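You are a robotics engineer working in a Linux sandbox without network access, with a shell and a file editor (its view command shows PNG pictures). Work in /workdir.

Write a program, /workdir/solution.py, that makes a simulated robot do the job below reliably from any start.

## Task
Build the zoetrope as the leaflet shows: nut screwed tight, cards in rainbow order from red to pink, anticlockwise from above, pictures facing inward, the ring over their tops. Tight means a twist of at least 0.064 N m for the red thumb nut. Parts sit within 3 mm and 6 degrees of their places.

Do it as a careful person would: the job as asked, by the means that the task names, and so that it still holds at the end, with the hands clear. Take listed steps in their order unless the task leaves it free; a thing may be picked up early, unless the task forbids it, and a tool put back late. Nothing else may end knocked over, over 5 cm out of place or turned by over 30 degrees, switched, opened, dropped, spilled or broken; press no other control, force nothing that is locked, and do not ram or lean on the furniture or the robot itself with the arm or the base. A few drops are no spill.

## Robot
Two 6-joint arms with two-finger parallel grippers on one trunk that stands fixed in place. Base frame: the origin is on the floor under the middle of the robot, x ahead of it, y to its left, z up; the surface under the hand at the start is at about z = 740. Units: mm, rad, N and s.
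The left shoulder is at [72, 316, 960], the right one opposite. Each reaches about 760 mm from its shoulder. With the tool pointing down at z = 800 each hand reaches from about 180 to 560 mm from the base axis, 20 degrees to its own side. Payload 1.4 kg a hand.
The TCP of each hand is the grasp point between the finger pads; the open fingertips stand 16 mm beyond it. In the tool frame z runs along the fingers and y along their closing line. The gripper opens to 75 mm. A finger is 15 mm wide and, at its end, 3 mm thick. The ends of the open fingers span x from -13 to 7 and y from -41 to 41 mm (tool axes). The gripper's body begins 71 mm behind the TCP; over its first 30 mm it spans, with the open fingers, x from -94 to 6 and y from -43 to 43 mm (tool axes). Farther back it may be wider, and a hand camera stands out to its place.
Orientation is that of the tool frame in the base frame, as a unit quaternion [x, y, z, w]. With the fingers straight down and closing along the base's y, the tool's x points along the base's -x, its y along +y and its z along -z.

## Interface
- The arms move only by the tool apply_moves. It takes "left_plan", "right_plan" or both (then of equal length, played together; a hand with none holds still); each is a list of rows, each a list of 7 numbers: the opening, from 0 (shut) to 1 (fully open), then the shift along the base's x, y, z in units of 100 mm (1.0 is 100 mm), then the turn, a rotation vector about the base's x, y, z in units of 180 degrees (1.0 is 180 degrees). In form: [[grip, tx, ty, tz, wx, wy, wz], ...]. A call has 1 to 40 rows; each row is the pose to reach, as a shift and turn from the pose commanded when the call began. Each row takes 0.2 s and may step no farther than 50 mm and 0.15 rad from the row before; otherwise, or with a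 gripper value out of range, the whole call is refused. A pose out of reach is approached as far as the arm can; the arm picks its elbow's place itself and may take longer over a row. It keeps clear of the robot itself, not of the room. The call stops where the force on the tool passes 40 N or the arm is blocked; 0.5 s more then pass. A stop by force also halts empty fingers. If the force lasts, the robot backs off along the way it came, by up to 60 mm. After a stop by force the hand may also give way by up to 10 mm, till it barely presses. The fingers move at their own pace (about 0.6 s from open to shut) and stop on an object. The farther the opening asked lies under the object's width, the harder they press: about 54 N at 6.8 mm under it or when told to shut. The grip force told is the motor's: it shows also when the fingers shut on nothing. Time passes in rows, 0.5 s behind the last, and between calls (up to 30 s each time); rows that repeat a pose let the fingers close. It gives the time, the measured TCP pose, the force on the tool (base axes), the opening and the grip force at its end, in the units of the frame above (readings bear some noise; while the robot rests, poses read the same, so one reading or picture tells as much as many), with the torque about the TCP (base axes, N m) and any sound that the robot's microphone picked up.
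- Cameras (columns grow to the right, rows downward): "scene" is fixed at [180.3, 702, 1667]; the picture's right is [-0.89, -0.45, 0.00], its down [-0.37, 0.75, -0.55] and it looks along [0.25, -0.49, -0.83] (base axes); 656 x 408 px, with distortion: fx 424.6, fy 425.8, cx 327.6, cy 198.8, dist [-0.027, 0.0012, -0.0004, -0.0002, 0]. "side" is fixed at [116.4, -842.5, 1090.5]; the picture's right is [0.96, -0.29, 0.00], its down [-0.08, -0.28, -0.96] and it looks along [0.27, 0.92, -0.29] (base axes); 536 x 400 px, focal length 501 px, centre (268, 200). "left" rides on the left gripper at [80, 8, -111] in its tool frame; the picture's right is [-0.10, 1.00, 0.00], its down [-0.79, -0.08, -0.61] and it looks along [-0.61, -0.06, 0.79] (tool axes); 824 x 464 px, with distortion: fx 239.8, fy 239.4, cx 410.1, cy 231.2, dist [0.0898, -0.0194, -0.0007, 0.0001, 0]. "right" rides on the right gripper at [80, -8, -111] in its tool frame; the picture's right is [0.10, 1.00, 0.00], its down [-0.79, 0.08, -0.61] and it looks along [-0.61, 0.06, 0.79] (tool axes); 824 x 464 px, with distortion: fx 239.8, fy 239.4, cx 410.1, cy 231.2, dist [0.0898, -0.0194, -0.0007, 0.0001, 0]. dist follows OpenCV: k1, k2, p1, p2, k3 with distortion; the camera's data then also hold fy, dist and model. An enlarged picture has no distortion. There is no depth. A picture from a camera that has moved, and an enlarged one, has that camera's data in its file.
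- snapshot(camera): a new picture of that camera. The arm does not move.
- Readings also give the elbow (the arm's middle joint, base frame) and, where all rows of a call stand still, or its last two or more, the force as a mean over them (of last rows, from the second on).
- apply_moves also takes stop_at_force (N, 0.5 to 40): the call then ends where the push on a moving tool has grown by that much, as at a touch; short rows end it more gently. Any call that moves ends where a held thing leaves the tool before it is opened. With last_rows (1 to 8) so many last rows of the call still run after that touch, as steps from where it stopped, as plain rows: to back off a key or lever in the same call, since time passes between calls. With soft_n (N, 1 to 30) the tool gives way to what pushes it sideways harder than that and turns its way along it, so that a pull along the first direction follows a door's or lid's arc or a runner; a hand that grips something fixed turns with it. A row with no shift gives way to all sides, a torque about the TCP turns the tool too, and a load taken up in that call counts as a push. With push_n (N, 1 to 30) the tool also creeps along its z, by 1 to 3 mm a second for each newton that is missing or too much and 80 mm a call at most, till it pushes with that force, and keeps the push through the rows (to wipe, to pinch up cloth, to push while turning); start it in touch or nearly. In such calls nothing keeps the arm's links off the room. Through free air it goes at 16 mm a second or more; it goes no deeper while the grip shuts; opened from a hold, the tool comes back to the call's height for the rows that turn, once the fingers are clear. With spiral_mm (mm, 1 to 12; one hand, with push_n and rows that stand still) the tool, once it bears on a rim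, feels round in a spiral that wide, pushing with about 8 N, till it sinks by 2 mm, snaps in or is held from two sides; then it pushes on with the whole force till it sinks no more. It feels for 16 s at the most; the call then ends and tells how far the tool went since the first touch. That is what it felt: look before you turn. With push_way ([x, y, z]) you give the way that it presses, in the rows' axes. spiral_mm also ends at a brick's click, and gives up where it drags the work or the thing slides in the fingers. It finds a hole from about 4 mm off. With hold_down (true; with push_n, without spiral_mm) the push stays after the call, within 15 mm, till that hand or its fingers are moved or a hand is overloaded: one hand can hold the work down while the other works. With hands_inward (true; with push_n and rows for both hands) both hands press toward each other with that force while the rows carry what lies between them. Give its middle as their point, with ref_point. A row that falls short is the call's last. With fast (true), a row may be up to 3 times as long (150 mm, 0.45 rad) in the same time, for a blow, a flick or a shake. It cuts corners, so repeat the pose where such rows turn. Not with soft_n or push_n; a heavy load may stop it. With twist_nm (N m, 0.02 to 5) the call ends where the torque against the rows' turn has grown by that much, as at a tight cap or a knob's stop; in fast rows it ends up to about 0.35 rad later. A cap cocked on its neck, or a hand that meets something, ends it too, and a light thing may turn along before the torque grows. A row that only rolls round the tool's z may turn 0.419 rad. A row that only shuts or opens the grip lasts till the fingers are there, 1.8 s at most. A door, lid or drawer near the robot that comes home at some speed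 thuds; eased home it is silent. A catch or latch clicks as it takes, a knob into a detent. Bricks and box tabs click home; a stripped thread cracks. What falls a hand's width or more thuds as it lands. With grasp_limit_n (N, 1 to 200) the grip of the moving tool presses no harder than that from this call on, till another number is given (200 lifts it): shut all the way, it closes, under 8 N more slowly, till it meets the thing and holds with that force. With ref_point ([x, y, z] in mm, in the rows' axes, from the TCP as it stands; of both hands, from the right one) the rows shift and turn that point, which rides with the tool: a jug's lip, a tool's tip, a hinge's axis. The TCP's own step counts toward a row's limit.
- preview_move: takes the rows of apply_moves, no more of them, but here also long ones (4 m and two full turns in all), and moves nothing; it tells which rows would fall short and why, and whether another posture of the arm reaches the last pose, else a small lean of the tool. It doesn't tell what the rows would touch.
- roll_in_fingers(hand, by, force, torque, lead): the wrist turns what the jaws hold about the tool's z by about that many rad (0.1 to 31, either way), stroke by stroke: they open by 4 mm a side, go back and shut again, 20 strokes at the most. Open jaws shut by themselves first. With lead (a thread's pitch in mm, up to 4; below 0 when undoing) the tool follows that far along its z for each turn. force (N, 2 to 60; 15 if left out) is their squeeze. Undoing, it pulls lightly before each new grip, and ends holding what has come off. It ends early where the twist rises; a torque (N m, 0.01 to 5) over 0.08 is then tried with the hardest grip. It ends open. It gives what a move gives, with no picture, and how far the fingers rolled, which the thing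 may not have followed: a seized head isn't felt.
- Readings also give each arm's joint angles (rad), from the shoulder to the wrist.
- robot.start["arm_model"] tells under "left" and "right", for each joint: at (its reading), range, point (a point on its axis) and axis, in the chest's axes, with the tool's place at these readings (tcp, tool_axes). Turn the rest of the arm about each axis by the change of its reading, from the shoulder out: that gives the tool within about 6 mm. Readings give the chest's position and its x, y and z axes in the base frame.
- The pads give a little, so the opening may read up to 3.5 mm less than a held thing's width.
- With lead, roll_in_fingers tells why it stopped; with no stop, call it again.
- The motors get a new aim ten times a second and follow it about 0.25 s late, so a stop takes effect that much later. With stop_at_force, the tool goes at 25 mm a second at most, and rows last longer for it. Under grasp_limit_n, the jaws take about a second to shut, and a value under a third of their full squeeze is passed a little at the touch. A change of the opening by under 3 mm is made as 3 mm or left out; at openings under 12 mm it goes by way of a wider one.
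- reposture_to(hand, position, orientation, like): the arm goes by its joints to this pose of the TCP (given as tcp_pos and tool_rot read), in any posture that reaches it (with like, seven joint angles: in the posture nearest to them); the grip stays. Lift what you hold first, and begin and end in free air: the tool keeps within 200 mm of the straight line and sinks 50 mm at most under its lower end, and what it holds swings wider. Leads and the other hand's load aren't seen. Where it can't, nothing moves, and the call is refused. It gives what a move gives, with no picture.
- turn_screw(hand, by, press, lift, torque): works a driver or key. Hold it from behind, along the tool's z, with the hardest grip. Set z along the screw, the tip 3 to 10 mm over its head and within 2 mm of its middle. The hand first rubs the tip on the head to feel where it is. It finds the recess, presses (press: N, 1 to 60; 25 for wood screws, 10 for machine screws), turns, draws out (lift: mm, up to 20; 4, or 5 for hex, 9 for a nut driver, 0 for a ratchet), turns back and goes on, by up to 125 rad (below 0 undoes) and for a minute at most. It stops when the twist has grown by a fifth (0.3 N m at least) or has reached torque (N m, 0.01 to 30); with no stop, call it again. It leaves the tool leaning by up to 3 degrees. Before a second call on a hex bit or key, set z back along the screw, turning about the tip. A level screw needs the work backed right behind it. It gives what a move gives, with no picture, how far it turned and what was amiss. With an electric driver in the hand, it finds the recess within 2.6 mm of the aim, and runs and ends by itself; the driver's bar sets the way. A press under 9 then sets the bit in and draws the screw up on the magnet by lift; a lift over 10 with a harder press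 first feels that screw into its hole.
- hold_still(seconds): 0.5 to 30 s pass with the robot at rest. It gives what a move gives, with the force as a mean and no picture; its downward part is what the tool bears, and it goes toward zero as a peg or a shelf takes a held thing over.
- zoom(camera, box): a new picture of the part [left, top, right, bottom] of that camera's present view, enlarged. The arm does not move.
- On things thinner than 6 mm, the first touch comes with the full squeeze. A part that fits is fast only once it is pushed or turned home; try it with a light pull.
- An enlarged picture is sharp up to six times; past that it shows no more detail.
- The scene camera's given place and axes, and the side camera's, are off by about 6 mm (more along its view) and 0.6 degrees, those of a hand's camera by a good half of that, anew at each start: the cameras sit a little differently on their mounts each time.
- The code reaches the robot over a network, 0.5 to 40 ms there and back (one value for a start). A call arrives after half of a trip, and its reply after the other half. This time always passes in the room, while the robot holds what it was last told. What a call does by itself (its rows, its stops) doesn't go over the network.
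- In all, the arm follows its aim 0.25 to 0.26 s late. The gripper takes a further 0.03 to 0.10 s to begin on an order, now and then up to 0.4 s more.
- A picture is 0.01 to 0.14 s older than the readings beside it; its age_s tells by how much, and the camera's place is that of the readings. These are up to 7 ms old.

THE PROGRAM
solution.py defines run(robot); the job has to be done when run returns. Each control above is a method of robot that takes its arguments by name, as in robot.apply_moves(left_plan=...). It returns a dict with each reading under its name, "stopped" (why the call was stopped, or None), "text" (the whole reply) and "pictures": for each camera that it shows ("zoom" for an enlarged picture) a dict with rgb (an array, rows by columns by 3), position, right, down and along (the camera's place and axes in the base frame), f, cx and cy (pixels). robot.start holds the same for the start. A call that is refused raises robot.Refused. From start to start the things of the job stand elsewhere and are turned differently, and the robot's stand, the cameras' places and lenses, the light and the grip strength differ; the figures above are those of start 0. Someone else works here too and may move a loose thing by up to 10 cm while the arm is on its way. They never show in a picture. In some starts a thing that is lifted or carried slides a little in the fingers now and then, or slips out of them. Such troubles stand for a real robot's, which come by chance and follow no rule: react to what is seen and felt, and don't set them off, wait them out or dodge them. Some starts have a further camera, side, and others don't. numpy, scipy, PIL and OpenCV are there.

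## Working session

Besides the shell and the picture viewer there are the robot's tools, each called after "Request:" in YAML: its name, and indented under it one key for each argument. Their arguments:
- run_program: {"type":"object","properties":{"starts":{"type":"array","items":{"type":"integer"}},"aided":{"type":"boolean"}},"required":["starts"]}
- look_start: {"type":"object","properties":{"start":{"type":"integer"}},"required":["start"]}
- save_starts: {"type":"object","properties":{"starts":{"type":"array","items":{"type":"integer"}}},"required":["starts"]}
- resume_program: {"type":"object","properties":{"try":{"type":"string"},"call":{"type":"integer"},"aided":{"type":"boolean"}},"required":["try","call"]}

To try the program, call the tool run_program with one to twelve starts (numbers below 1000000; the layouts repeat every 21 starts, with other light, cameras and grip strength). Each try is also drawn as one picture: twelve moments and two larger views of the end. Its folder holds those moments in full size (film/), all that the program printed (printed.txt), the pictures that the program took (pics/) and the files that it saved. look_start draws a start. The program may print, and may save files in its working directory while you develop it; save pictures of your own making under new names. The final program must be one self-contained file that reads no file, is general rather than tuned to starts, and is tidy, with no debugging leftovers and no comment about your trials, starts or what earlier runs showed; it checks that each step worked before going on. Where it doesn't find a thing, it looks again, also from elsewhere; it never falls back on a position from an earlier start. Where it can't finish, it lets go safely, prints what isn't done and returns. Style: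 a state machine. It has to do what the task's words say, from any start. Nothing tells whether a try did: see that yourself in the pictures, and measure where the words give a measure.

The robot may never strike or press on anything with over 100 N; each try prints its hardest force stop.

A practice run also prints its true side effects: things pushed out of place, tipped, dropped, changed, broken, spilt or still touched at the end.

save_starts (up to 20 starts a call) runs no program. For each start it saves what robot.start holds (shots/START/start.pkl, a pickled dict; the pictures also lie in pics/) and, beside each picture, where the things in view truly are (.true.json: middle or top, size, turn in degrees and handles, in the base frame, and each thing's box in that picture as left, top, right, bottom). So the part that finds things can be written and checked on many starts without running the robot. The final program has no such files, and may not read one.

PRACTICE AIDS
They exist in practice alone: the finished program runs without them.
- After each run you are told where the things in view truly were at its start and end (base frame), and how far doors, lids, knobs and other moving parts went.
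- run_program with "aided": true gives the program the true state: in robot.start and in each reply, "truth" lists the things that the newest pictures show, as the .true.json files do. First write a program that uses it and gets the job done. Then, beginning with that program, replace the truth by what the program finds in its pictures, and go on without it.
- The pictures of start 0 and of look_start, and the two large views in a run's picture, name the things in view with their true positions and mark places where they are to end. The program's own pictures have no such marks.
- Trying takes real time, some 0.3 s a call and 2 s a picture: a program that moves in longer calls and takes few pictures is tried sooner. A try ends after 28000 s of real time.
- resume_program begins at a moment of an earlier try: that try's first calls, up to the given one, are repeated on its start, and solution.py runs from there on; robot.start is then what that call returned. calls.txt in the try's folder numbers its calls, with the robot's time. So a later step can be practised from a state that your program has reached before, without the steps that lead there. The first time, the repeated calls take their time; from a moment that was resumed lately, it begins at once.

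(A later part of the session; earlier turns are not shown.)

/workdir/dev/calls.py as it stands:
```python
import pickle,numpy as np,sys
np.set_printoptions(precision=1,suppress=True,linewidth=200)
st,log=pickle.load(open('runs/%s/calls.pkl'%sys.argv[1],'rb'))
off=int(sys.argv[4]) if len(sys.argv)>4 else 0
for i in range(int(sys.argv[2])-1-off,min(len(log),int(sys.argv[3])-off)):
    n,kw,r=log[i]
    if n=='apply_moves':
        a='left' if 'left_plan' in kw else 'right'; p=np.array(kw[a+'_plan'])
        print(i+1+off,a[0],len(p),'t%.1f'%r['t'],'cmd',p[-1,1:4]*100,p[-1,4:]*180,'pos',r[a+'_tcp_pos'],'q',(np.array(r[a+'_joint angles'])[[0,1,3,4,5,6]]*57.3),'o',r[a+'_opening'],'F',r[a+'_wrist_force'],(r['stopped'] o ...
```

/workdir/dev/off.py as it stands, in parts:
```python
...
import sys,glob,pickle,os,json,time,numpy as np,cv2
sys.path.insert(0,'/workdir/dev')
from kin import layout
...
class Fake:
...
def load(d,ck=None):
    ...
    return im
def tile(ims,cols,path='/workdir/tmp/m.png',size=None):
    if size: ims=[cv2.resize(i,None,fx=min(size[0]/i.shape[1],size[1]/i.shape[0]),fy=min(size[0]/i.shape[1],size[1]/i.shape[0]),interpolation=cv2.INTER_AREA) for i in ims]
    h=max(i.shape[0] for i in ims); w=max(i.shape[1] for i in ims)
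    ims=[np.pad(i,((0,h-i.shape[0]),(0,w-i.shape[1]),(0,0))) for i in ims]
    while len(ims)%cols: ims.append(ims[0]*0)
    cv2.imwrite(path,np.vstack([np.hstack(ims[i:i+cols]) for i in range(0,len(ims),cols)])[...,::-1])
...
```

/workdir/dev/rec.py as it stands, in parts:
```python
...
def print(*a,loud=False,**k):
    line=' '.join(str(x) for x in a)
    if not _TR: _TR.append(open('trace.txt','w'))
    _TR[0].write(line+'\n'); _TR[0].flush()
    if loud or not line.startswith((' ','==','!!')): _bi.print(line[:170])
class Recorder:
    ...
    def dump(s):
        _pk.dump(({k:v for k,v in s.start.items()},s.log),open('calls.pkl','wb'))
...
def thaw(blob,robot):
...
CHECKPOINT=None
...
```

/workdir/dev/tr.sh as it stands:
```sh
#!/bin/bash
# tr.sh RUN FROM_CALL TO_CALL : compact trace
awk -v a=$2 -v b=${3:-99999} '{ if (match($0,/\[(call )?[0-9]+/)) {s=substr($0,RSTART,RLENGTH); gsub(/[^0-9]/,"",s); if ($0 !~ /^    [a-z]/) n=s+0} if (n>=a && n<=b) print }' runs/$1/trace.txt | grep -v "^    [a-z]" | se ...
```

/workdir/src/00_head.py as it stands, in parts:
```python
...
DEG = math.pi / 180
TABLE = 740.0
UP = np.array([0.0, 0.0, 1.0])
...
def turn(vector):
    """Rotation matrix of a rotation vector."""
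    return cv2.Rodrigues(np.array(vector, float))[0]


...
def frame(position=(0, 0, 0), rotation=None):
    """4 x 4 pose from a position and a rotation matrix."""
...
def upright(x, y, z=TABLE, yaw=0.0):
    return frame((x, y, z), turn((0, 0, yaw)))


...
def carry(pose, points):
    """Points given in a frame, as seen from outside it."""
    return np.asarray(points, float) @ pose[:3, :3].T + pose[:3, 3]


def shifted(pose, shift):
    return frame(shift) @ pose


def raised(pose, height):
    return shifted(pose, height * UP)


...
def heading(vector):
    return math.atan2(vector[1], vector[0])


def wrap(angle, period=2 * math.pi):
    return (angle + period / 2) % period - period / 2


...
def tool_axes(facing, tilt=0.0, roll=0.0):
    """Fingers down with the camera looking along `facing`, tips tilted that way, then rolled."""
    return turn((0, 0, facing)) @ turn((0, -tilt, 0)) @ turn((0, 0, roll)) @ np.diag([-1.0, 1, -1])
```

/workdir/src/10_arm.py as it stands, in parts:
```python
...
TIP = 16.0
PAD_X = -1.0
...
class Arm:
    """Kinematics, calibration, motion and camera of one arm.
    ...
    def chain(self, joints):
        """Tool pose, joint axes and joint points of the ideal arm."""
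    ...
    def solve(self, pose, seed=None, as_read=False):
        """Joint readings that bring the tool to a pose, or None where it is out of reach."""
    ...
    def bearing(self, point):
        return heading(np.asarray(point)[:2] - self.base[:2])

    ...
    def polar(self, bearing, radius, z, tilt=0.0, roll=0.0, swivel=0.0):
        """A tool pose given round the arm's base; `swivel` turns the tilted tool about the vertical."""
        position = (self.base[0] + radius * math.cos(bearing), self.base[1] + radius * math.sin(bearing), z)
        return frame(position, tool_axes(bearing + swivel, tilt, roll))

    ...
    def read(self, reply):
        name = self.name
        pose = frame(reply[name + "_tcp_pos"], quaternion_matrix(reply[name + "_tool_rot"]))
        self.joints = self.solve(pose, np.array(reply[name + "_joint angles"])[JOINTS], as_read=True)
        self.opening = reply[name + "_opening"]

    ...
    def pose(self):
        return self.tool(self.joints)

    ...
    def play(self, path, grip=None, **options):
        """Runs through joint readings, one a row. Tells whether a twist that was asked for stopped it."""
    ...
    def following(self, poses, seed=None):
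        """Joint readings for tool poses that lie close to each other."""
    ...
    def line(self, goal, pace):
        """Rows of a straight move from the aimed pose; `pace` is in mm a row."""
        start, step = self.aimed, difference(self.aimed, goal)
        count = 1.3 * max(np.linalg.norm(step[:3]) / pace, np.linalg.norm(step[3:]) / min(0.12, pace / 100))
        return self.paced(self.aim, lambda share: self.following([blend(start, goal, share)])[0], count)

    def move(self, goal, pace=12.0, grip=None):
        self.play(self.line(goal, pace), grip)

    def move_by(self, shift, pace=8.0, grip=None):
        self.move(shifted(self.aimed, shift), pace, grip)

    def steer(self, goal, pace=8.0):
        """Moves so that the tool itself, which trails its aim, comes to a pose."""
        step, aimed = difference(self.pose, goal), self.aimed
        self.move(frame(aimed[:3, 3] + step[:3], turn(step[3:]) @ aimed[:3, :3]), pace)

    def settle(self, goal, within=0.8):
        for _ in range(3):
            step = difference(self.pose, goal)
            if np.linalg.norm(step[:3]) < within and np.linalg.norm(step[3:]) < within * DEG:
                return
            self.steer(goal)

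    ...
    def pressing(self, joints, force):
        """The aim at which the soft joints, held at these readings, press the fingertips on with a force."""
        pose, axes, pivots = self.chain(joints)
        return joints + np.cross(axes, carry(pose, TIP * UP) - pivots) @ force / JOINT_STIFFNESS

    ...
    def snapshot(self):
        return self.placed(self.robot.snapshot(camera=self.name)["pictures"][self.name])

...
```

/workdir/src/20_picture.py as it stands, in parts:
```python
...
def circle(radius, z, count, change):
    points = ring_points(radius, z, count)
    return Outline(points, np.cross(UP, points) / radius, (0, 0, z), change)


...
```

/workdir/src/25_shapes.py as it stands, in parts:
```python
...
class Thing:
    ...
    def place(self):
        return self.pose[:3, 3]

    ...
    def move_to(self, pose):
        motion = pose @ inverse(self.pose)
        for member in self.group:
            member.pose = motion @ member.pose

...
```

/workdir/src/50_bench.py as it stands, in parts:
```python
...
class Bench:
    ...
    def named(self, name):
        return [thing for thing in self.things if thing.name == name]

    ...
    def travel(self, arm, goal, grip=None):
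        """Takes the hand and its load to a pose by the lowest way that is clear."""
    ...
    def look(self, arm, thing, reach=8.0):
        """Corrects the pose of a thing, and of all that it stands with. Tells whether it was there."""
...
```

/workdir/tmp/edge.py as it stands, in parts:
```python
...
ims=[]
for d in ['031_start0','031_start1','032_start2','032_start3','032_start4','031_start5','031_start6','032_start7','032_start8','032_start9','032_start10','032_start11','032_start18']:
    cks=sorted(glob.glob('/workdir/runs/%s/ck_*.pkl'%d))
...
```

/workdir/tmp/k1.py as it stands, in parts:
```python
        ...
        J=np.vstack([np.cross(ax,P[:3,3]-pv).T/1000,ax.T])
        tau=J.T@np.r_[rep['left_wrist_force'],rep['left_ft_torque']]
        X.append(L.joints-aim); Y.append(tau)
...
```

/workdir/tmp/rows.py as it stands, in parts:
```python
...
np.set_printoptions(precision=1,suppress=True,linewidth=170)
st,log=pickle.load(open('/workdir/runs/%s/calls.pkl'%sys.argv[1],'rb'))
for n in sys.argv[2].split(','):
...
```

```bash
cd /workdir && cat > tmp/kp.py <<'E'
import sys; sys.path.insert(0,'/workdir/dev')
from off import *
D=[]
for d in ['032_start2','032_start4','032_start9','032_start8']:
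    st,log=pickle.load(open('/workdir/runs/%s/calls.pkl'%d,'rb'))
    arms={n:Arm(Fake(st),n) for n in('left','right')}
    for i,(name,kw,rep) in enumerate(log):
        if name!='apply_moves': continue
        n='left' if 'left_plan' in kw else 'right'; a=arms[n]
        row=np.array(kw[n+'_plan'][-1]); o=a.chain(a.aim)[0]
        cmd=frame(o[:3,3]+row[1:4]*100,turn(row[4:]*math.pi)@o[:3,:3])
        a.read(rep)
        a.aim=a.joints.copy() if rep['stopped'] else a.solve(cmd,a.joints,as_read=True)
        if rep['stopped']: continue
        p,ax,pv=a.chain(a.joints)
        F=np.array(rep[n+'_wrist_force']); T=np.array(rep[n+'_ft_torque'])
        tau=np.cross(ax,p[:3,3]-pv)@F/1000+ax@T
        D.append(np.r_[a.aim-a.joints,tau,int(d[9:]),n=='left',i])
D=np.array(D)
import matplotlib; matplotlib.use('Agg'); import matplotlib.pyplot as plt
f,ax=plt.subplots(2,3,figsize=(15,9))
for j in range(6):
    ax.flat[j].scatter(D[:,j]/DEG,D[:,6+j],c=D[:,12]+D[:,13]*.5,s=6); ax.flat[j].grid(); ax.flat[j].set_title('joint %d slope %.1f'%(j,np.polyfit(D[:,j],D[:,6+j],1)[0]))
plt.savefig('tmp/m.png',dpi=90)
E
python3 tmp/kp.py
```

```text
Traceback (most recent call last):
  File "/workdir/tmp/kp.py", line 20, in <module>
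    import matplotlib; matplotlib.use('Agg'); import matplotlib.pyplot as plt
    ^^^^^^^^^^^^^^^^^
ModuleNotFoundError: No module named 'matplotlib'
```

View /workdir/tmp/m.png

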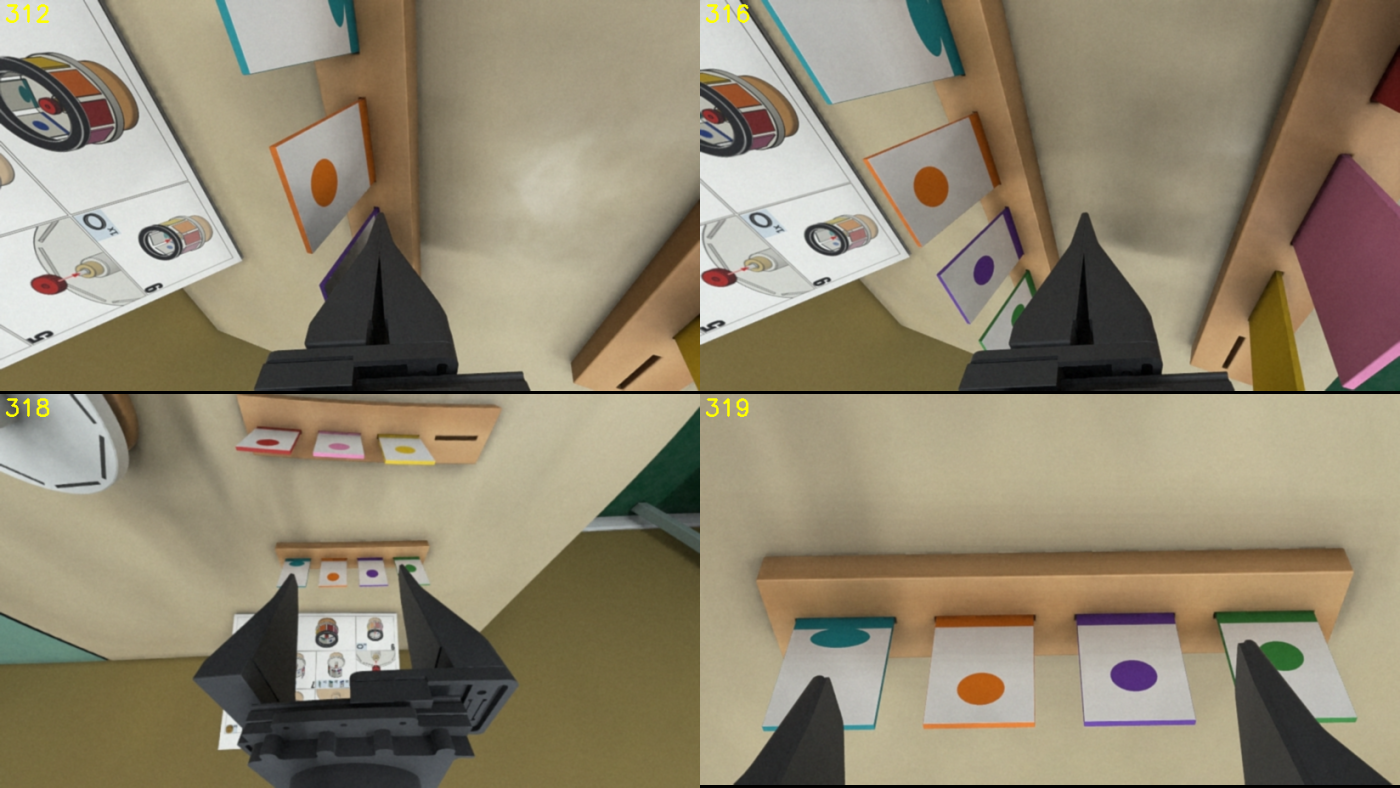

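```bash
cd /workdir && cat > dev/plot.py <<'E'
import numpy as np,cv2
def scatter(x,y,title='',c=None,size=(500,400)):
    W,H=size; im=np.full((H,W,3),255,np.uint8); x=np.asarray(x,float); y=np.asarray(y,float)
    lo=np.array([x.min(),y.min()]); hi=np.array([x.max(),y.max()]); pad=(hi-lo)*.06+1e-9; lo-=pad; hi+=pad
    P=lambda a,b:(int((a-lo[0])/(hi[0]-lo[0])*W),int(H-(b-lo[1])/(hi[1]-lo[1])*H))
    for k in (0,1):
        st=10**np.floor(np.log10((hi[k]-lo[k])/3)); st*=5 if (hi[k]-lo[k])/st>25 else 2 if (hi[k]-lo[k])/st>10 else 1
        for v in np.arange(np.ceil(lo[k]/st)*st,hi[k],st):
            a,b=(P(v,lo[1]),P(v,hi[1])) if k==0 else (P(lo[0],v),P(hi[0],v))
            cv2.line(im,a,b,(215,215,215)); cv2.putText(im,'%g'%round(v,6),(a[0]+2,a[1]-3),0,0.38,(0,0,0))
    cols=[(220,0,0),(0,150,0),(0,0,220),(200,120,0),(150,0,150),(0,150,150),(0,0,0)]
    for i in range(len(x)): cv2.circle(im,P(x[i],y[i]),2,cols[0 if c is None else int(c[i])%7],-1)
    cv2.putText(im,title,(40,16),0,0.5,(0,0,0)); return im
E
sed -i '/^import matplotlib/,$d' tmp/kp.py; cat >> tmp/kp.py <<'E'
from plot import scatter
tile([scatter(D[:,j]/DEG,D[:,6+j],'joint %d slope %.1f'%(j,np.polyfit(D[:,j],D[:,6+j],1)[0]),D[:,12]) for j in range(6)],3)
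E
python3 tmp/kp.py
```

```text
(no output)
```

View /workdir/tmp/m.png

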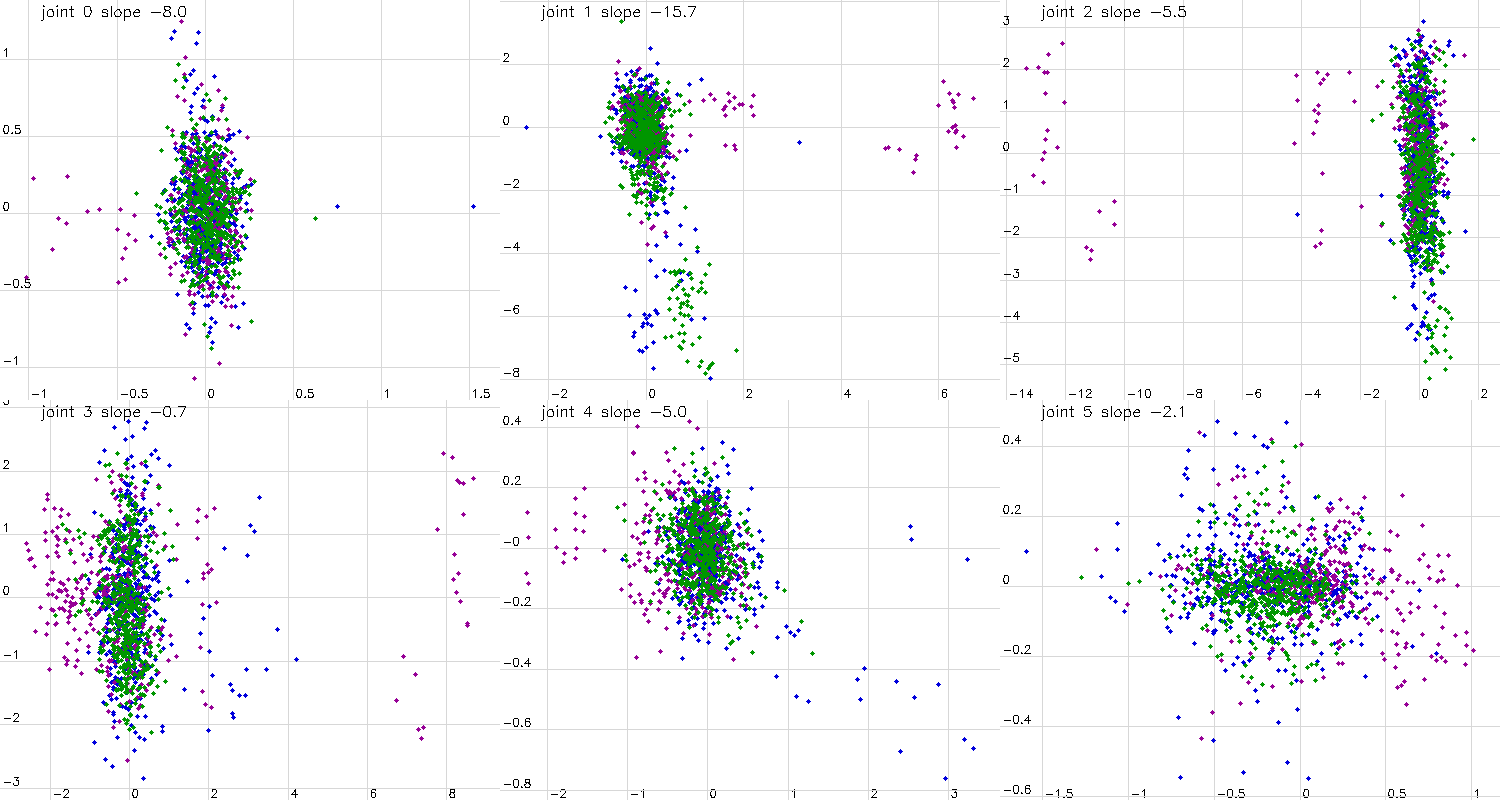

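```bash
cd /workdir && cat dev/build.py; cat > dev/x1.py <<'E'

def run(robot):
    robot=Recorder(robot,CHECKPOINT[0]); job=thaw(CHECKPOINT[1],robot); H=job.hands
    rack=max(H.named('rack'),key=lambda r:r.place[0]); arm=H.arms[0]
    def truth():
        arm.snapshot(); r=[t for t in robot.truth if 'rack' in t['name']]
        return max((t.get('middle') or t.get('top') for t in r),key=lambda p:p[0]) if r else None
    def tell(tag,G):
        rep=robot.hold_still(seconds=0.5); arm.read(rep)
        print(tag,'tip',carry(arm.pose,TIP*UP)-G,'lag',carry(arm.pose,TIP*UP)-carry(arm.aimed,TIP*UP),'dq',(arm.aim-arm.joints)/DEG,'F',rep['left_wrist_force'])
    try:
        for tilt,press in ((22,8),(38,12)):
            facing=arm.bearing(rack.place); facing+=wrap(heading(rack.pose[:3,1])-facing,math.pi)
            H.travel(arm,arm.polar(arm.bearing(rack.place),430,900,20*DEG)); H.look(arm,rack,14.0)
            spot=carry(upright(*rack.place[:2],TABLE,facing),(-12,0,18))
            R=tool_axes(facing,tilt*DEG,90*DEG); tool=frame(spot-R@(PAD_X,0,TIP)+2.8*math.sin(tilt*DEG)*UP,R); G=carry(tool,TIP*UP)
            H.travel(arm,raised(tool,22),0); print('rack',rack.place,'true',truth(),'G',G)
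            arm.steer(raised(tool,3)); arm.settle(raised(tool,1.5),1.5); tell('over',G)
            for d in range(4,press+1,4):
                arm.move(raised(tool,-d),4); tell('press %d'%d,G)
            for p in (10,20,30,40):
                arm.move(shifted(tool,(-p,0,-press)),4); tell('pull %d'%p,G)
                if p%20==0: print(' true',truth(),loud=True)
            arm.move(raised(arm.pose,1),5); arm.move_by(25*UP); tell('up',G); print(' true',truth(),loud=True)
            rack.move_to(shifted(rack.pose,(-12,0,0)))
    finally: robot.dump()
E
python3 dev/build.py dev/x1.py runs/032_start4/ck_0310.pkl
```

```text
"""build.py script.py [checkpoint file] -> solution.py"""
import sys,glob,base64,zlib,os,re
os.chdir('/workdir')
s='\n\n'.join(open(f).read() for f in sorted(glob.glob('src/*.py')))+open('dev/rec.py').read()
if len(sys.argv)>2 and sys.argv[2]!='-':
    n=int(re.findall(r'ck_(\d+)',sys.argv[2])[0])
    s+='CHECKPOINT=(%d,_zl.decompress(_b64.b64decode(%r)))\n'%(n,base64.b64encode(zlib.compress(open(sys.argv[2],'rb').read())))
s+=(open('dev/common.py').read() if '/e' in sys.argv[1] else '')+open(sys.argv[1]).read()
if len(sys.argv)>3: s+='STOP_AT=%r\n'%sys.argv[3]
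compile(s,'solution.py','exec'); open('solution.py','w').write(s); print(len(s.split('\n')),'lines')
2204 lines
```

Request:
resume_program:
  try: "032_start4"
  call: 310
  aided: true

```text
start 4: the program crashed; ended at 443 s after 4 calls; force stops 0; side effects: none; picture: runs/033_start4/film.png
truly, at the start (base frame, mm): spindle stand middle [499.0, 79.0, 797.0], turned -165.0 degrees; brass collar middle [412.0, -41.0, 746.0], turned 136.0 degrees; brass collar middle [380.0, 177.0, 746.0], turned -74.0 degrees; slotted turntable middle [650.0, -125.0, 760.0], turned -89.0 degrees; red picture card middle [406.0, 253.0, 788.0], turned 86.0 degrees; orange picture card middle [595.0, 299.0, 788.0], turned 89.0 degrees; yellow picture card middle [416.0, 385.0, 788.0], turned 86.0 degrees; green picture card middle [598.0, 431.0, 788.0], turned 89.0 degrees; teal picture card middle [594.0, 233.0, 788.0], turned 89.0 degrees; blue picture card middle [421.0, 450.0, 788.0], turned 86.0 degrees; purple picture card middle [597.0, 365.0, 788.0], turned 89.0 degrees; pink picture card middle [411.0, 319.0, 788.0], turned 86.0 degrees; black rim ring middle [445.0, -344.0, 748.0], turned 65.0 degrees; red thumb nut middle [515.0, -67.0, 747.0], turned 57.0 degrees; card rack middle [415.0, 352.0, 749.0], turned -94.0 degrees; card rack middle [597.0, 332.0, 749.0], turned -91.0 degrees
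truly, at the end (base frame, mm): spindle stand middle [373.0, 42.0, 797.0], turned 156.0 degrees; brass collar middle [373.0, 42.0, 786.0], turned 139.0 degrees; brass collar middle [373.0, 42.0, 838.0], turned -121.0 degrees; slotted turntable middle [373.0, 43.0, 812.0], turned -86.0 degrees; red picture card middle [406.0, 253.0, 788.0], turned 86.0 degrees; orange picture card middle [595.0, 299.0, 788.0], turned 89.0 degrees; yellow picture card middle [416.0, 385.0, 787.0], turned 86.0 degrees; green picture card middle [598.0, 431.0, 788.0], turned 89.0 degrees; teal picture card middle [594.0, 233.0, 788.0], turned 89.0 degrees; blue picture card middle [306.0, 38.0, 838.0], turned -86.0 degrees; purple picture card middle [597.0, 365.0, 788.0], turned 89.0 degrees; pink picture card middle [410.0, 319.0, 788.0], turned 86.0 degrees; black rim ring middle [445.0, -344.0, 748.0], turned 65.0 degrees; red thumb nut middle [373.0, 42.0, 852.0], turned -154.0 degrees; card rack middle [597.0, 332.0, 749.0], turned -91.0 degrees; card rack middle [414.0, 352.0, 749.0], turned -94.0 degrees
Traceback (most recent call last):
  File "solution.py", line 2194, in run
    H.travel(arm,raised(tool,22),0); print('rack',rack.place,'true',truth(),'G',G)
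                                                                    ~~~~~^^
  File "solution.py", line 2184, in truth
    return max((t.get('middle') or t.get('top') for t in r),key=lambda p:p[0]) if r else None
           ~~~^^^^^^^^^^^^^^^^^^^^^^^^^^^^^^^^^^^^^^^^^^^^^^^^^^^^^^^^^^^^^^^^
  File "solution.py", line 2184, in <lambda>
    return max((t.get('middle') or t.get('top') for t in r),key=lambda p:p[0]) if r else None
                                                                         ~^^^
TypeError: 'NoneType' object is not subscriptable
```

```bash
cd /workdir && head -c 600 shots/11/pics/000_left.true.json; grep -n "def layout" -A12 dev/kin.py
```

```text
{"time_s": 0.0, "things": [{"name": "spindle stand", "centre": [472.0, 174.0, 797.0], "size": [124.0, 124.0, 115.0], "yaw": -88.0, "tilt": 0, "foot_top_z": [740.0, 855.0], "box": [233, 238, 299, 306]}, {"name": "brass collar", "centre": [530.0, 41.0, 746.0], "size": [22.0, 21.0, 12.0], "yaw": 34.0, "tilt": 0, "foot_top_z": [740.0, 752.0], "box": [217, 280, 231, 290]}, {"name": "brass collar", "centre": [585.0, 222.0, 746.0], "size": [22.0, 21.0, 12.0], "yaw": -10.0, "tilt": 0, "foot_top_z": [740.0, 752.0]}, {"name": "slotted turntable", "centre": [709.0, 27.0, 760.0], "size": [154.0, 154.0, 4038:def layout(s):
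39-    T={}
40-    for f in glob.glob(f'/workdir/shots/{s}/pics/*.true.json'):
41-        for t in json.load(open(f))['things']: T[(t['name'],tuple(t['centre']))]=t
42-    return list(T.values())
43-def start(s): return pickle.load(open(f'/workdir/shots/{s}/start.pkl','rb'))
```

```bash
cd /workdir && sed -i "s/return max((t.get('middle') or t.get('top') for t in r),key=lambda p:p\[0\]) if r else None/return max((t['centre']+[t['yaw']] for t in r),key=lambda p:p[0]) if r else None/" dev/x1.py && python3 dev/build.py dev/x1.py runs/032_start4/ck_0310.pkl
```

```text
2204 lines
```

Request:
resume_program:
  try: "032_start4"
  call: 310
  aided: true

```text
start 4: the program ran to its end; ended at 493 s after 52 calls; force stops 0; side effects: none; picture: runs/034_start4/film.png
truly, at the start (base frame, mm): spindle stand middle [499.0, 79.0, 797.0], turned -165.0 degrees; brass collar middle [412.0, -41.0, 746.0], turned 136.0 degrees; brass collar middle [380.0, 177.0, 746.0], turned -74.0 degrees; slotted turntable middle [650.0, -125.0, 760.0], turned -89.0 degrees; red picture card middle [406.0, 253.0, 788.0], turned 86.0 degrees; orange picture card middle [595.0, 299.0, 788.0], turned 89.0 degrees; yellow picture card middle [416.0, 385.0, 788.0], turned 86.0 degrees; green picture card middle [598.0, 431.0, 788.0], turned 89.0 degrees; teal picture card middle [594.0, 233.0, 788.0], turned 89.0 degrees; blue picture card middle [421.0, 450.0, 788.0], turned 86.0 degrees; purple picture card middle [597.0, 365.0, 788.0], turned 89.0 degrees; pink picture card middle [411.0, 319.0, 788.0], turned 86.0 degrees; black rim ring middle [445.0, -344.0, 748.0], turned 65.0 degrees; red thumb nut middle [515.0, -67.0, 747.0], turned 57.0 degrees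; card rack middle [415.0, 352.0, 749.0], turned -94.0 degrees; card rack middle [597.0, 332.0, 749.0], turned -91.0 degrees
truly, at the end (base frame, mm): spindle stand middle [373.0, 42.0, 797.0], turned 156.0 degrees; brass collar middle [373.0, 42.0, 838.0], turned -121.0 degrees; slotted turntable middle [373.0, 43.0, 812.0], turned -86.0 degrees; red picture card middle [406.0, 253.0, 788.0], turned 86.0 degrees; orange picture card middle [592.0, 299.0, 787.0], turned 89.0 degrees; yellow picture card middle [416.0, 385.0, 787.0], turned 86.0 degrees; green picture card middle [596.0, 430.0, 787.0], turned 89.0 degrees; teal picture card middle [594.0, 232.0, 787.0], turned 89.0 degrees; blue picture card middle [306.0, 38.0, 838.0], turned -86.0 degrees; purple picture card middle [593.0, 364.0, 787.0], turned 89.0 degrees; pink picture card middle [410.0, 319.0, 788.0], turned 86.0 degrees; black rim ring middle [445.0, -344.0, 748.0], turned 65.0 degrees; red thumb nut middle [373.0, 42.0, 852.0], turned -154.0 degrees; card rack middle [595.0, 331.0, 749.0], turned -91.0 degrees; card rack middle [414.0, 352.0, 749.0], turned -94.0 degrees; leaflet middle [889.0, 234.0, 873.0], turned -92.0 degrees
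rack [608.53 318.05 738.56] true [597.0, 332.0, 749.0, -91.0] G [596.49 317.64 759.05]
over tip [-0.15  0.43  1.36] lag [-0.71  1.42 -0.13] dq [ 0.    0.09 -0.05 -0.22 -0.48 -0.3 ] F [-2.3, -0.8, 1.1]
press 4 tip [ 0.92  0.72 -1.72] lag [0.92 0.71 2.29] dq [ 0.07  0.2   0.11 -0.15  0.01 -0.21] F [-1.7, -0.1, 3.3]
press 8 tip [ 3.33 -0.31 -2.51] lag [ 3.33 -0.31  5.49] dq [ 0.12  0.43  0.13  0.21  0.59 -0.29] F [-0.5, 0.4, 6.5]
pull 10 tip [ 2.32  0.12 -2.13] lag [12.33  0.13  5.87] dq [ 0.06 -0.17  0.62  2.15  0.67 -0.47] F [4.6, 0.1, 1.6]
pull 20 tip [-7.42  0.22 -1.87] lag [12.59  0.23  6.13] dq [-0.02 -0.06  0.48  2.31  0.41 -0.51] F [4.6, 0.1, 1.5]
 true [597.0, 332.0, 749.0, -91.0]
pull 30 tip [-27.77  -0.39  -8.66] lag [ 2.23 -0.38 -0.66] dq [-0.04 -0.37  0.41  0.14  0.11 -0.33] F [2.0, 0.9, -1.3]
pull 40 tip [-40.78  -0.62 -10.03] lag [-0.77 -0.61 -2.03] dq [-0.01 -0.33  0.19 -0.25  0.11 -0.19] F [3.1, 1.5, -2.5]
 true [596.0, 332.0, 749.0, -91.0]
up tip [-40.75  -0.53  14.68] lag [ 0.02  0.09 -1.3 ] dq [ 0.01 -0.17 -0.03  0.18  0.    0.01] F [1.0, -0.1, -1.5]
 true [596.0, 332.0, 749.0, -91.0]
rack [607.4  318.35 739.03] true [596.0, 332.0, 749.0, -91.0] G [595.37 317.94 759.72]
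over tip [0.18 0.   1.48] lag [ 0.09  0.27 -0.11] dq [-0.04  0.    0.02 -0.06 -0.2  -0.18] F [-0.9, 0.2, 0.6]
press 4 tip [ 1.35  0.29 -2.71] lag [1.35 0.29 1.29] dq [ 0.01  0.03  0.16  0.02 -0.02 -0.22] F [-2.6, -0.9, 3.2]
press 8 tip [ 4.36  0.66 -3.22] lag [4.36 0.66 4.78] dq [ 0.07  0.16  0.33  0.47  0.22 -0.21] F [-2.3, -1.2, 4.6]
press 12 tip [ 8.   -0.65 -3.81] lag [ 8.   -0.65  8.19] dq [-0.06  0.25  0.21  1.64  0.39 -0.42] F [-4.0, -0.5, 6.2]
pull 10 tip [ 1.14  0.74 -3.35] lag [11.15  0.75  8.65] dq [ 0.01 -0.06  0.23  2.84  0.35 -0.59] F [3.8, -0.8, 0.7]
pull 20 tip [-8.27  0.67 -3.53] lag [11.74  0.68  8.46] dq [-0.01 -0.17  0.23  3.11  0.36 -0.62] F [2.0, -1.4, 0.7]
 true [595.0, 331.0, 749.0, -91.0]
pull 30 tip [-29.11  -0.26 -12.83] lag [ 0.89 -0.25 -0.83] dq [-0.04 -0.25  0.06  0.36 -0.   -0.25] F [1.6, 0.0, -1.6]
pull 40 tip [-40.72  -0.63 -13.6 ] lag [-0.71 -0.62 -1.6 ] dq [-0.1  -0.16  0.03 -0.17 -0.14 -0.3 ] F [2.4, -0.1, -2.9]
 true [595.0, 331.0, 749.0, -91.0]
up tip [-41.27  -0.4   10.48] lag [-0.55  0.23 -1.91] dq [ 0.04 -0.25 -0.15  0.37  0.02  0.04] F [0.4, -0.5, -1.8]
 true [595.0, 331.0, 749.0, -91.0]
```

```bash
cd /workdir && for s in 7 2 8 10 18; do echo "--- $s"; dev/tr.sh 032_start$s 0 | grep -A4 " drag(" | grep -v "==" ; done; python3 dev/calls.py 032_start7 0 700 | awk '$3>18 && $2=="l"' | tail -12
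```

```text
--- 7
 [324 t=468] drag(rack, [-61.15 -22.05 0.])
 [326] look rack [-0.02 -3.22 -2.65] [0.01 -0.02 0.2] 1.00 at [422.23 474.48 737.35]
 [330] look rack [-0.01 -7.16 0.54] [-0. -0.02 -2.08] 0.27 at [368.21 451.69 737.88]
 [330 t=485] find_again(rack)
 [333] look rack [0.06 -2.29 -0.61] [0.01 -0.03 1.17] 0.81 at [377.29 450.82 739.39]
--
 [333 t=488] drag(rack, [-61.15 -22.05 0.])
 [335] look rack [-0. -3.61 -2.07] [0. -0.01 0.13] 1.00 at [571.97 485.18 737.93]
 [339] look rack [0. 0. 0.] [0. 0. 0.] 0.00 at [510.82 463.13 737.93]
 [339 t=501] find_again(rack)
 [342] look rack [-0.62 -6.29 -0.8] [0.01 0.06 1.51] 0.89 at [525. 473.99 739.2]
--- 2
 [325 t=433] drag(rack, [-34.44 -6.26 0.])
 [327] look rack [0. -0.04 -2.56] [0.01 -0.02 0.2] 1.00 at [573.14 393.33 737.44]
 [334] look rack [-0. -2.88 0.13] [0. 0. 0.13] 0.08 at [541.57 387.26 737.57]
 [334 t=452] find_again(rack)
 [337] look rack [3.14 -4.69 -0.41] [0.01 0.04 0.6] 0.86 at [559.52 388.38 739.59]
--
 [365 t=490] drag(rack, [-19.69 -3.48 0.])
 [368] look rack [-0. 2.27 -1.43] [0.01 -0.05 -0.72] 0.93 at [557.25 388.23 738.16]
 [373] look rack [0. 0.23 -0.01] [-0. -0.04 -2.05] 0.29 at [537.33 384.74 738.15]
 [373 t=510] find_again(rack)
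 [376] look rack [-0.55 -5.77 -0.5] [0.06 -0.01 -0.13] 0.82 at [557.79 387.75 739.5]
--
 [376 t=514] drag(rack, [-19.7 -3.47 0.])
 [378] look rack [0. 0.79 -1.45] [0.01 0.03 0.44] 1.00 at [557. 387.72 738.05]
 [383] look rack [0. 5.68 -0.23] [-0. 0. 0.1] 0.21 at [531.63 383.92 737.82]
 [383 t=525] find_again(rack)
 [386] look rack [2.23 -5.01 -0.96] [0.09 -0.08 -0.1] 0.79 at [556.89 387.49 739.04]
--
 [386 t=529] drag(rack, [-19.7 -3.46 0.])
 [388] look rack [-0. 0.03 -1.37] [0.01 0.03 0.36] 1.00 at [556.86 387.49 737.67]
 [393] look rack [-0. 5.48 -0.23] [-0. 0.03 1.55] 0.20 at [531.69 383.72 737.45]
 [393 t=541] find_again(rack)
 [396] look rack [0.12 -7.23 -0.8] [0.06 -0.09 -0.1] 0.81 at [556.21 385.5 739.2]
--
 [396 t=545] drag(rack, [-19.71 -3.39 0.])
 [398] look rack [-0. 0.3 -1.25] [0.01 -0.03 0.45] 0.93 at [555.91 385.48 737.95]
 [402] look rack [-0. 6.63 -0.27] [-0. 0.03 1.54] 0.20 at [529.58 381.7 737.68]
 [402 t=556] find_again(rack)
 [405] look rack [-0.01 -6.1 -0.76] [0.09 -0.06 -0.08] 0.82 at [555.09 385.31 739.24]
--
 [405 t=560] drag(rack, [-19.71 -3.39 0.])
 [407] look rack [-0. 0.41 -1.27] [0.01 -0.05 0.49] 1.00 at [554.68 385.29 737.98]
 [411] look rack [0. 5.63 -0.23] [-0. 0.02 1.34] 0.13 at [529.35 381.56 737.74]
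 [411 t=570] find_again(rack)
 [414] look rack [0.99 -5.37 -0.78] [0.11 -0.07 0.01] 0.79 at [554.31 383.27 739.22]
--
 [595 t=778] drag(rack, [-19.72 -3.31 0.])
 [597] look rack [-0. 0.17 -1.39] [0.01 0.01 0.42] 1.00 at [560.69 384.14 737.82]
 [601] look rack [-0. 3.96 -0.16] [-0. -0.02 -1.41] 0.14 at [537.04 380.29 737.67]
 [601 t=788] find_again(rack)
 [604] look rack [-1.32 -4.81 -0.98] [0.28 0.09 1.43] 0.88 at [559.93 384.19 739.02]
--
 [604 t=793] drag(rack, [-19.72 -3.32 0.])
 [606] look rack [-0. 0.65 -0.91] [0. -0.02 0.56] 1.00 at [559.28 384.11 738.11]
 [610] look rack [0. 2.79 -0.12] [-0. -0. -0.2] 0.14 at [536.8 380.4 738.]
 [610 t=803] find_again(rack)
 [613] look rack [-1.56 -4.16 -1.31] [0.27 0.09 1.55] 0.85 at [559.3 383.88 738.69]
--
 [613 t=808] drag(rack, [-19.72 -3.31 0.])
 [615] look rack [-0. 0.49 -1.06] [0.01 -0.07 0.51] 1.00 at [558.82 383.81 737.63]
 [620] look rack [0. 2.77 -0.12] [-0. -0.01 -0.33] 0.20 at [536.36 380.11 737.52]
 [620 t=819] find_again(rack)
 [623] look rack [-1.23 -2.88 -1.22] [0.29 0.06 1.63] 0.88 at [558. 384.08 738.78]
--
 [623 t=823] drag(rack, [-19.72 -3.32 0.])
 [625] look rack [-0. 0.06 -0.89] [0. -0.06 0.51] 0.93 at [557.94 384.06 737.89]
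 [630] look rack [-0. 2.95 -0.12] [-0. -0.01 -0.28] 0.20 at [535.3 380.32 737.77]
 [630 t=834] find_again(rack)
 [633] look rack [1.39 -2.19 -1.06] [0.26 0.06 1.62] 0.76 at [557.04 383.61 738.94]
--- 8
 [333 t=450] drag(rack, [-34.77 -3.99 0.])
 [336] look rack [-0. -2.82 -0.56] [0. 0.01 0.15] 1.00 at [574.7 359.86 739.44]
 [340] look rack [0. -12.72 -1.02] [0.01 0.01 1.04] 0.91 at [551.57 361. 738.42]
 [340 t=468] drag(rack, [-19.85 -2.47 0.])
 [342] look rack [0. 0.48 0.12] [-0. -0. 0.13] 1.00 at [551.14 360.8 738.54]
 [346] look rack [-0.01 -13.3 0.29] [0. 0. 0.03] 0.82 at [543.35 363.94 738.83]
 [346 t=475] pick(left, teal card, tilt24)
--- 10
 [172 t=174] drag(collar, [-27.01 -13.05 0.])
 [174] look collar [4.12 1.02 0.97] [-0.03 -0.07 0.] 1.00 at [649.87 -15.78 740.97]
 [178] look collar [10.54 1.49 0.95] [0.02 -0.02 -0.] 1.00 at [633.39 -27.35 741.92]
 [178 t=187] bring(collar)
 [178 t=187] pick(right, collar, tilt38)
--
 [403 t=497] drag(rack, [-34.74 -4.25 0.])
 [405] look rack [0. 0.12 -1.06] [0. 0.02 0.03] 1.00 at [566.62 362.13 738.94]
 [409] look rack [0. 5.64 -0.21] [-0. 0. 0.11] 0.08 at [526.25 358.22 738.73]
 [409 t=513] find_again(rack)
 [412] look rack [0.59 -6.61 -0.01] [0. 0.05 0.7] 0.90 at [552.64 358.25 739.99]
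--
 [448 t=552] drag(rack, [-19.86 -2.34 0.])
 [451] look rack [-0. 0.49 -0.24] [0. 0.01 0.29] 0.93 at [552.15 358.27 739.75]
 [456] look rack [0. 6.87 -0.27] [-0. 0.03 1.58] 0.21 at [525.42 356.16 739.48]
 [456 t=569] find_again(rack)
 [459] look rack [3.11 -5.68 -0.18] [0.08 -0.15 -2.24] 0.85 at [551.68 358.11 739.82]
--
 [459 t=574] drag(rack, [-19.86 -2.34 0.])
 [461] look rack [0. 0.75 -0.71] [0. 0.06 0.34] 1.00 at [550.93 358.14 739.11]
 [465] look rack [-0. 6.43 -0.25] [-0. 0.03 1.51] 0.14 at [524.64 356.01 738.86]
 [465 t=584] find_again(rack)
 [468] look rack [2.87 -5.05 -0.39] [0.1 -0.14 -2.3] 0.85 at [551.05 357.87 739.61]
--
 [468 t=589] drag(rack, [-19.86 -2.34 0.])
 [470] look rack [-0. 0.1 -0.68] [0. 0.07 0.26] 1.00 at [550.95 357.87 738.93]
 [475] look rack [0.01 7.72 -0.29] [-0. 0.01 0.33] 0.21 at [523.38 355.82 738.64]
 [475 t=600] find_again(rack)
 [478] look rack [2.27 -4.99 -0.31] [0.12 -0.11 -1.32] 0.82 at [550.99 357.27 739.69]
--- 18
473 l 19 t667.6 cmd [-73.7 331.6 -52.9] [ 0.8  0.7 -3.9] pos [369.5, 427.0, 861.7] q [ -14.7   16.6  113.4   50.8   90.8 -108.1] o 29.1 F [0.4, 0.3, 0.2] 
475 l 21 t672.5 cmd [-76.6  -8.4  98.5] [ -5.4 -13.5 119.9] pos [293.0, 418.1, 958.3] q [-26.1  -3.2 111.7  60.1  91.3   0.5] o 74.9 F [3.1, 2.0, 1.7] 
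478 l 21 t677.9 cmd [ 78.6   9.3 -98.7] [   5.4   13.5 -119.9] pos [372.0, 428.3, 859.3] q [ -14.8   17.4  113.    50.5   90.9 -108.2] o 29.4 F [2.0, 0.3, 0.6] 
480 l 21 t682.8 cmd [-76.8  -8.4  98.7] [ -5.4 -13.5 119.9] pos [295.5, 418.8, 957.7] q [-25.9  -2.2 110.9  60.3  91.5   0.6] o 74.9 F [-0.3, 0.6, -0.9] 
483 l 21 t688.2 cmd [ 77.3   7.8 -98.6] [   5.4   13.6 -120. ] pos [371.2, 425.9, 859.6] q [ -14.3   17.2  113.1   50.8   91.  -107.8] o 28.6 F [-4.0, -1.4, -0.3] 
485 l 21 t693.1 cmd [-76.8  -8.2  98.6] [ -5.4 -13.6 119.9] pos [296.4, 418.6, 957.9] q [-25.9  -2.5 111.1  59.9  91.3   0.3] o 74.9 F [2.0, 1.1, 0.4] 
488 l 21 t698.5 cmd [ 76.6   8.8 -98.8] [   5.4   13.5 -119.8] pos [371.8, 427.7, 859.1] q [ -14.7   17.4  113.    50.6   90.9 -108.2] o 29.4 F [4.2, 1.0, -0.4] 
490 l 21 t703.4 cmd [-76.8  -8.4  98.8] [ -5.4 -13.5 119.9] pos [295.3, 418.7, 957.8] q [-26.   -2.2 110.9  60.4  91.3   0.3] o 74.9 F [0.4, 0.0, -1.6] 
493 l 21 t708.7 cmd [ 76.8   8.2 -98.5] [   5.4   13.5 -119.9] pos [371.0, 428.0, 860.9] q [ -14.8   17.1  113.    50.8   91.  -108.2] o 28.6 F [-0.2, -0.3, 1.6] 
495 l 21 t713.6 cmd [-76.7  -8.3  98.5] [ -5.4 -13.5 119.9] pos [295.3, 419.5, 957.9] q [-26.2  -2.4 111.   60.1  91.2   0.2] o 74.9 F [-0.2, 0.9, 0.1] 
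498 l 21 t719.0 cmd [ 76.8   8.3 -98.8] [   5.4   13.5 -119.8] pos [372.3, 427.7, 859.5] q [ -14.7   17.6  112.6   50.9   90.9 -108. ] o 29.4 F [-3.6, -0.9, 1.1] 
500 l 21 t723.9 cmd [-76.8  -8.3  98.8] [ -5.4 -13.5 119.8] pos [296.4, 419.2, 958.3] q [-26.   -2.2 110.7  60.3  91.2   0.3] o 74.9 F [-1.5, -1.1, -0.6] 
```

```bash
cd /workdir && cat > dev/x2.py <<'E'

def run(robot):
    global JOINT_STIFFNESS
    JOINT_STIFFNESS=np.array([400,400,400,10,10,10])*1000.
    robot=Recorder(robot,CHECKPOINT[0]); job=thaw(CHECKPOINT[1],robot); H=job.hands
    rack=max(H.named('rack'),key=lambda r:r.place[0]); arm=H.arms[0]
    def truth():
        arm.snapshot(); r=[t for t in robot.truth if 'rack' in t['name']]
        return max((t['centre']+[t['yaw']] for t in r),key=lambda p:p[0]) if r else None
    def tell(tag,G):
        rep=robot.hold_still(seconds=0.5); arm.read(rep)
        print(tag,'tip',(carry(arm.pose,TIP*UP)-G).round(1),'dq',((arm.aim-arm.joints)/DEG).round(1),'F',rep['left_wrist_force'],rep['left_ft_torque'],truth())
    try:
        for tilt,N,P,sign in ((22,6,4,1),(22,12,7,1),(40,8,5,1),(22,8,5,-1),(40,8,5,-1)):
            facing=arm.bearing(rack.place); facing+=wrap(heading(rack.pose[:3,1])-facing,math.pi)
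            H.travel(arm,arm.polar(arm.bearing(rack.place),430,900,20*DEG)); print('seen',H.look(arm,rack,14.0))
            spot=carry(upright(*rack.place[:2],TABLE,facing),(-12,0,18))
            R=tool_axes(facing,tilt*DEG,90*DEG); tool=frame(spot-R@(PAD_X,0,TIP)+2.8*math.sin(tilt*DEG)*UP,R); G=carry(tool,TIP*UP)
            H.travel(arm,raised(tool,22),0); print('tilt',tilt,N,P,'rack',rack.place,'G',G)
            arm.steer(raised(tool,3)); arm.settle(raised(tool,0),1.5); tell('over',G)
            q=arm.following([raised(tool,-2)])[0]
            arm.play([arm.pressing(q,np.array([0,0,-N*k])) for k in (.25,.5,.75,1)]); tell('press',G)
            F=np.array([-P*sign,0,-N])
            arm.play([arm.pressing(q,F*(k,1,1)) for k in (.25,.5,.75,1)]); tell('taut',G)
            for p in (8,16,24):
                q=arm.following([shifted(tool,(-p*sign,0,-2))],q)[0]
                arm.play([arm.pressing(q,F)]*2); tell('pull %d'%p,G)
            arm.play([arm.pressing(q,F*(k,1,1)) for k in (.75,.5,.25,0)]+[arm.pressing(q,F*(0,1,k)) for k in (.75,.5,.25,0)]); tell('slack',G)
            arm.move_by(25*UP); tell('up',G)
            rack.move_to(shifted(rack.pose,(-12*sign,0,0)))
    finally: robot.dump()
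E
python3 dev/build.py dev/x2.py runs/032_start4/ck_0310.pkl
```

```text
2209 lines
```

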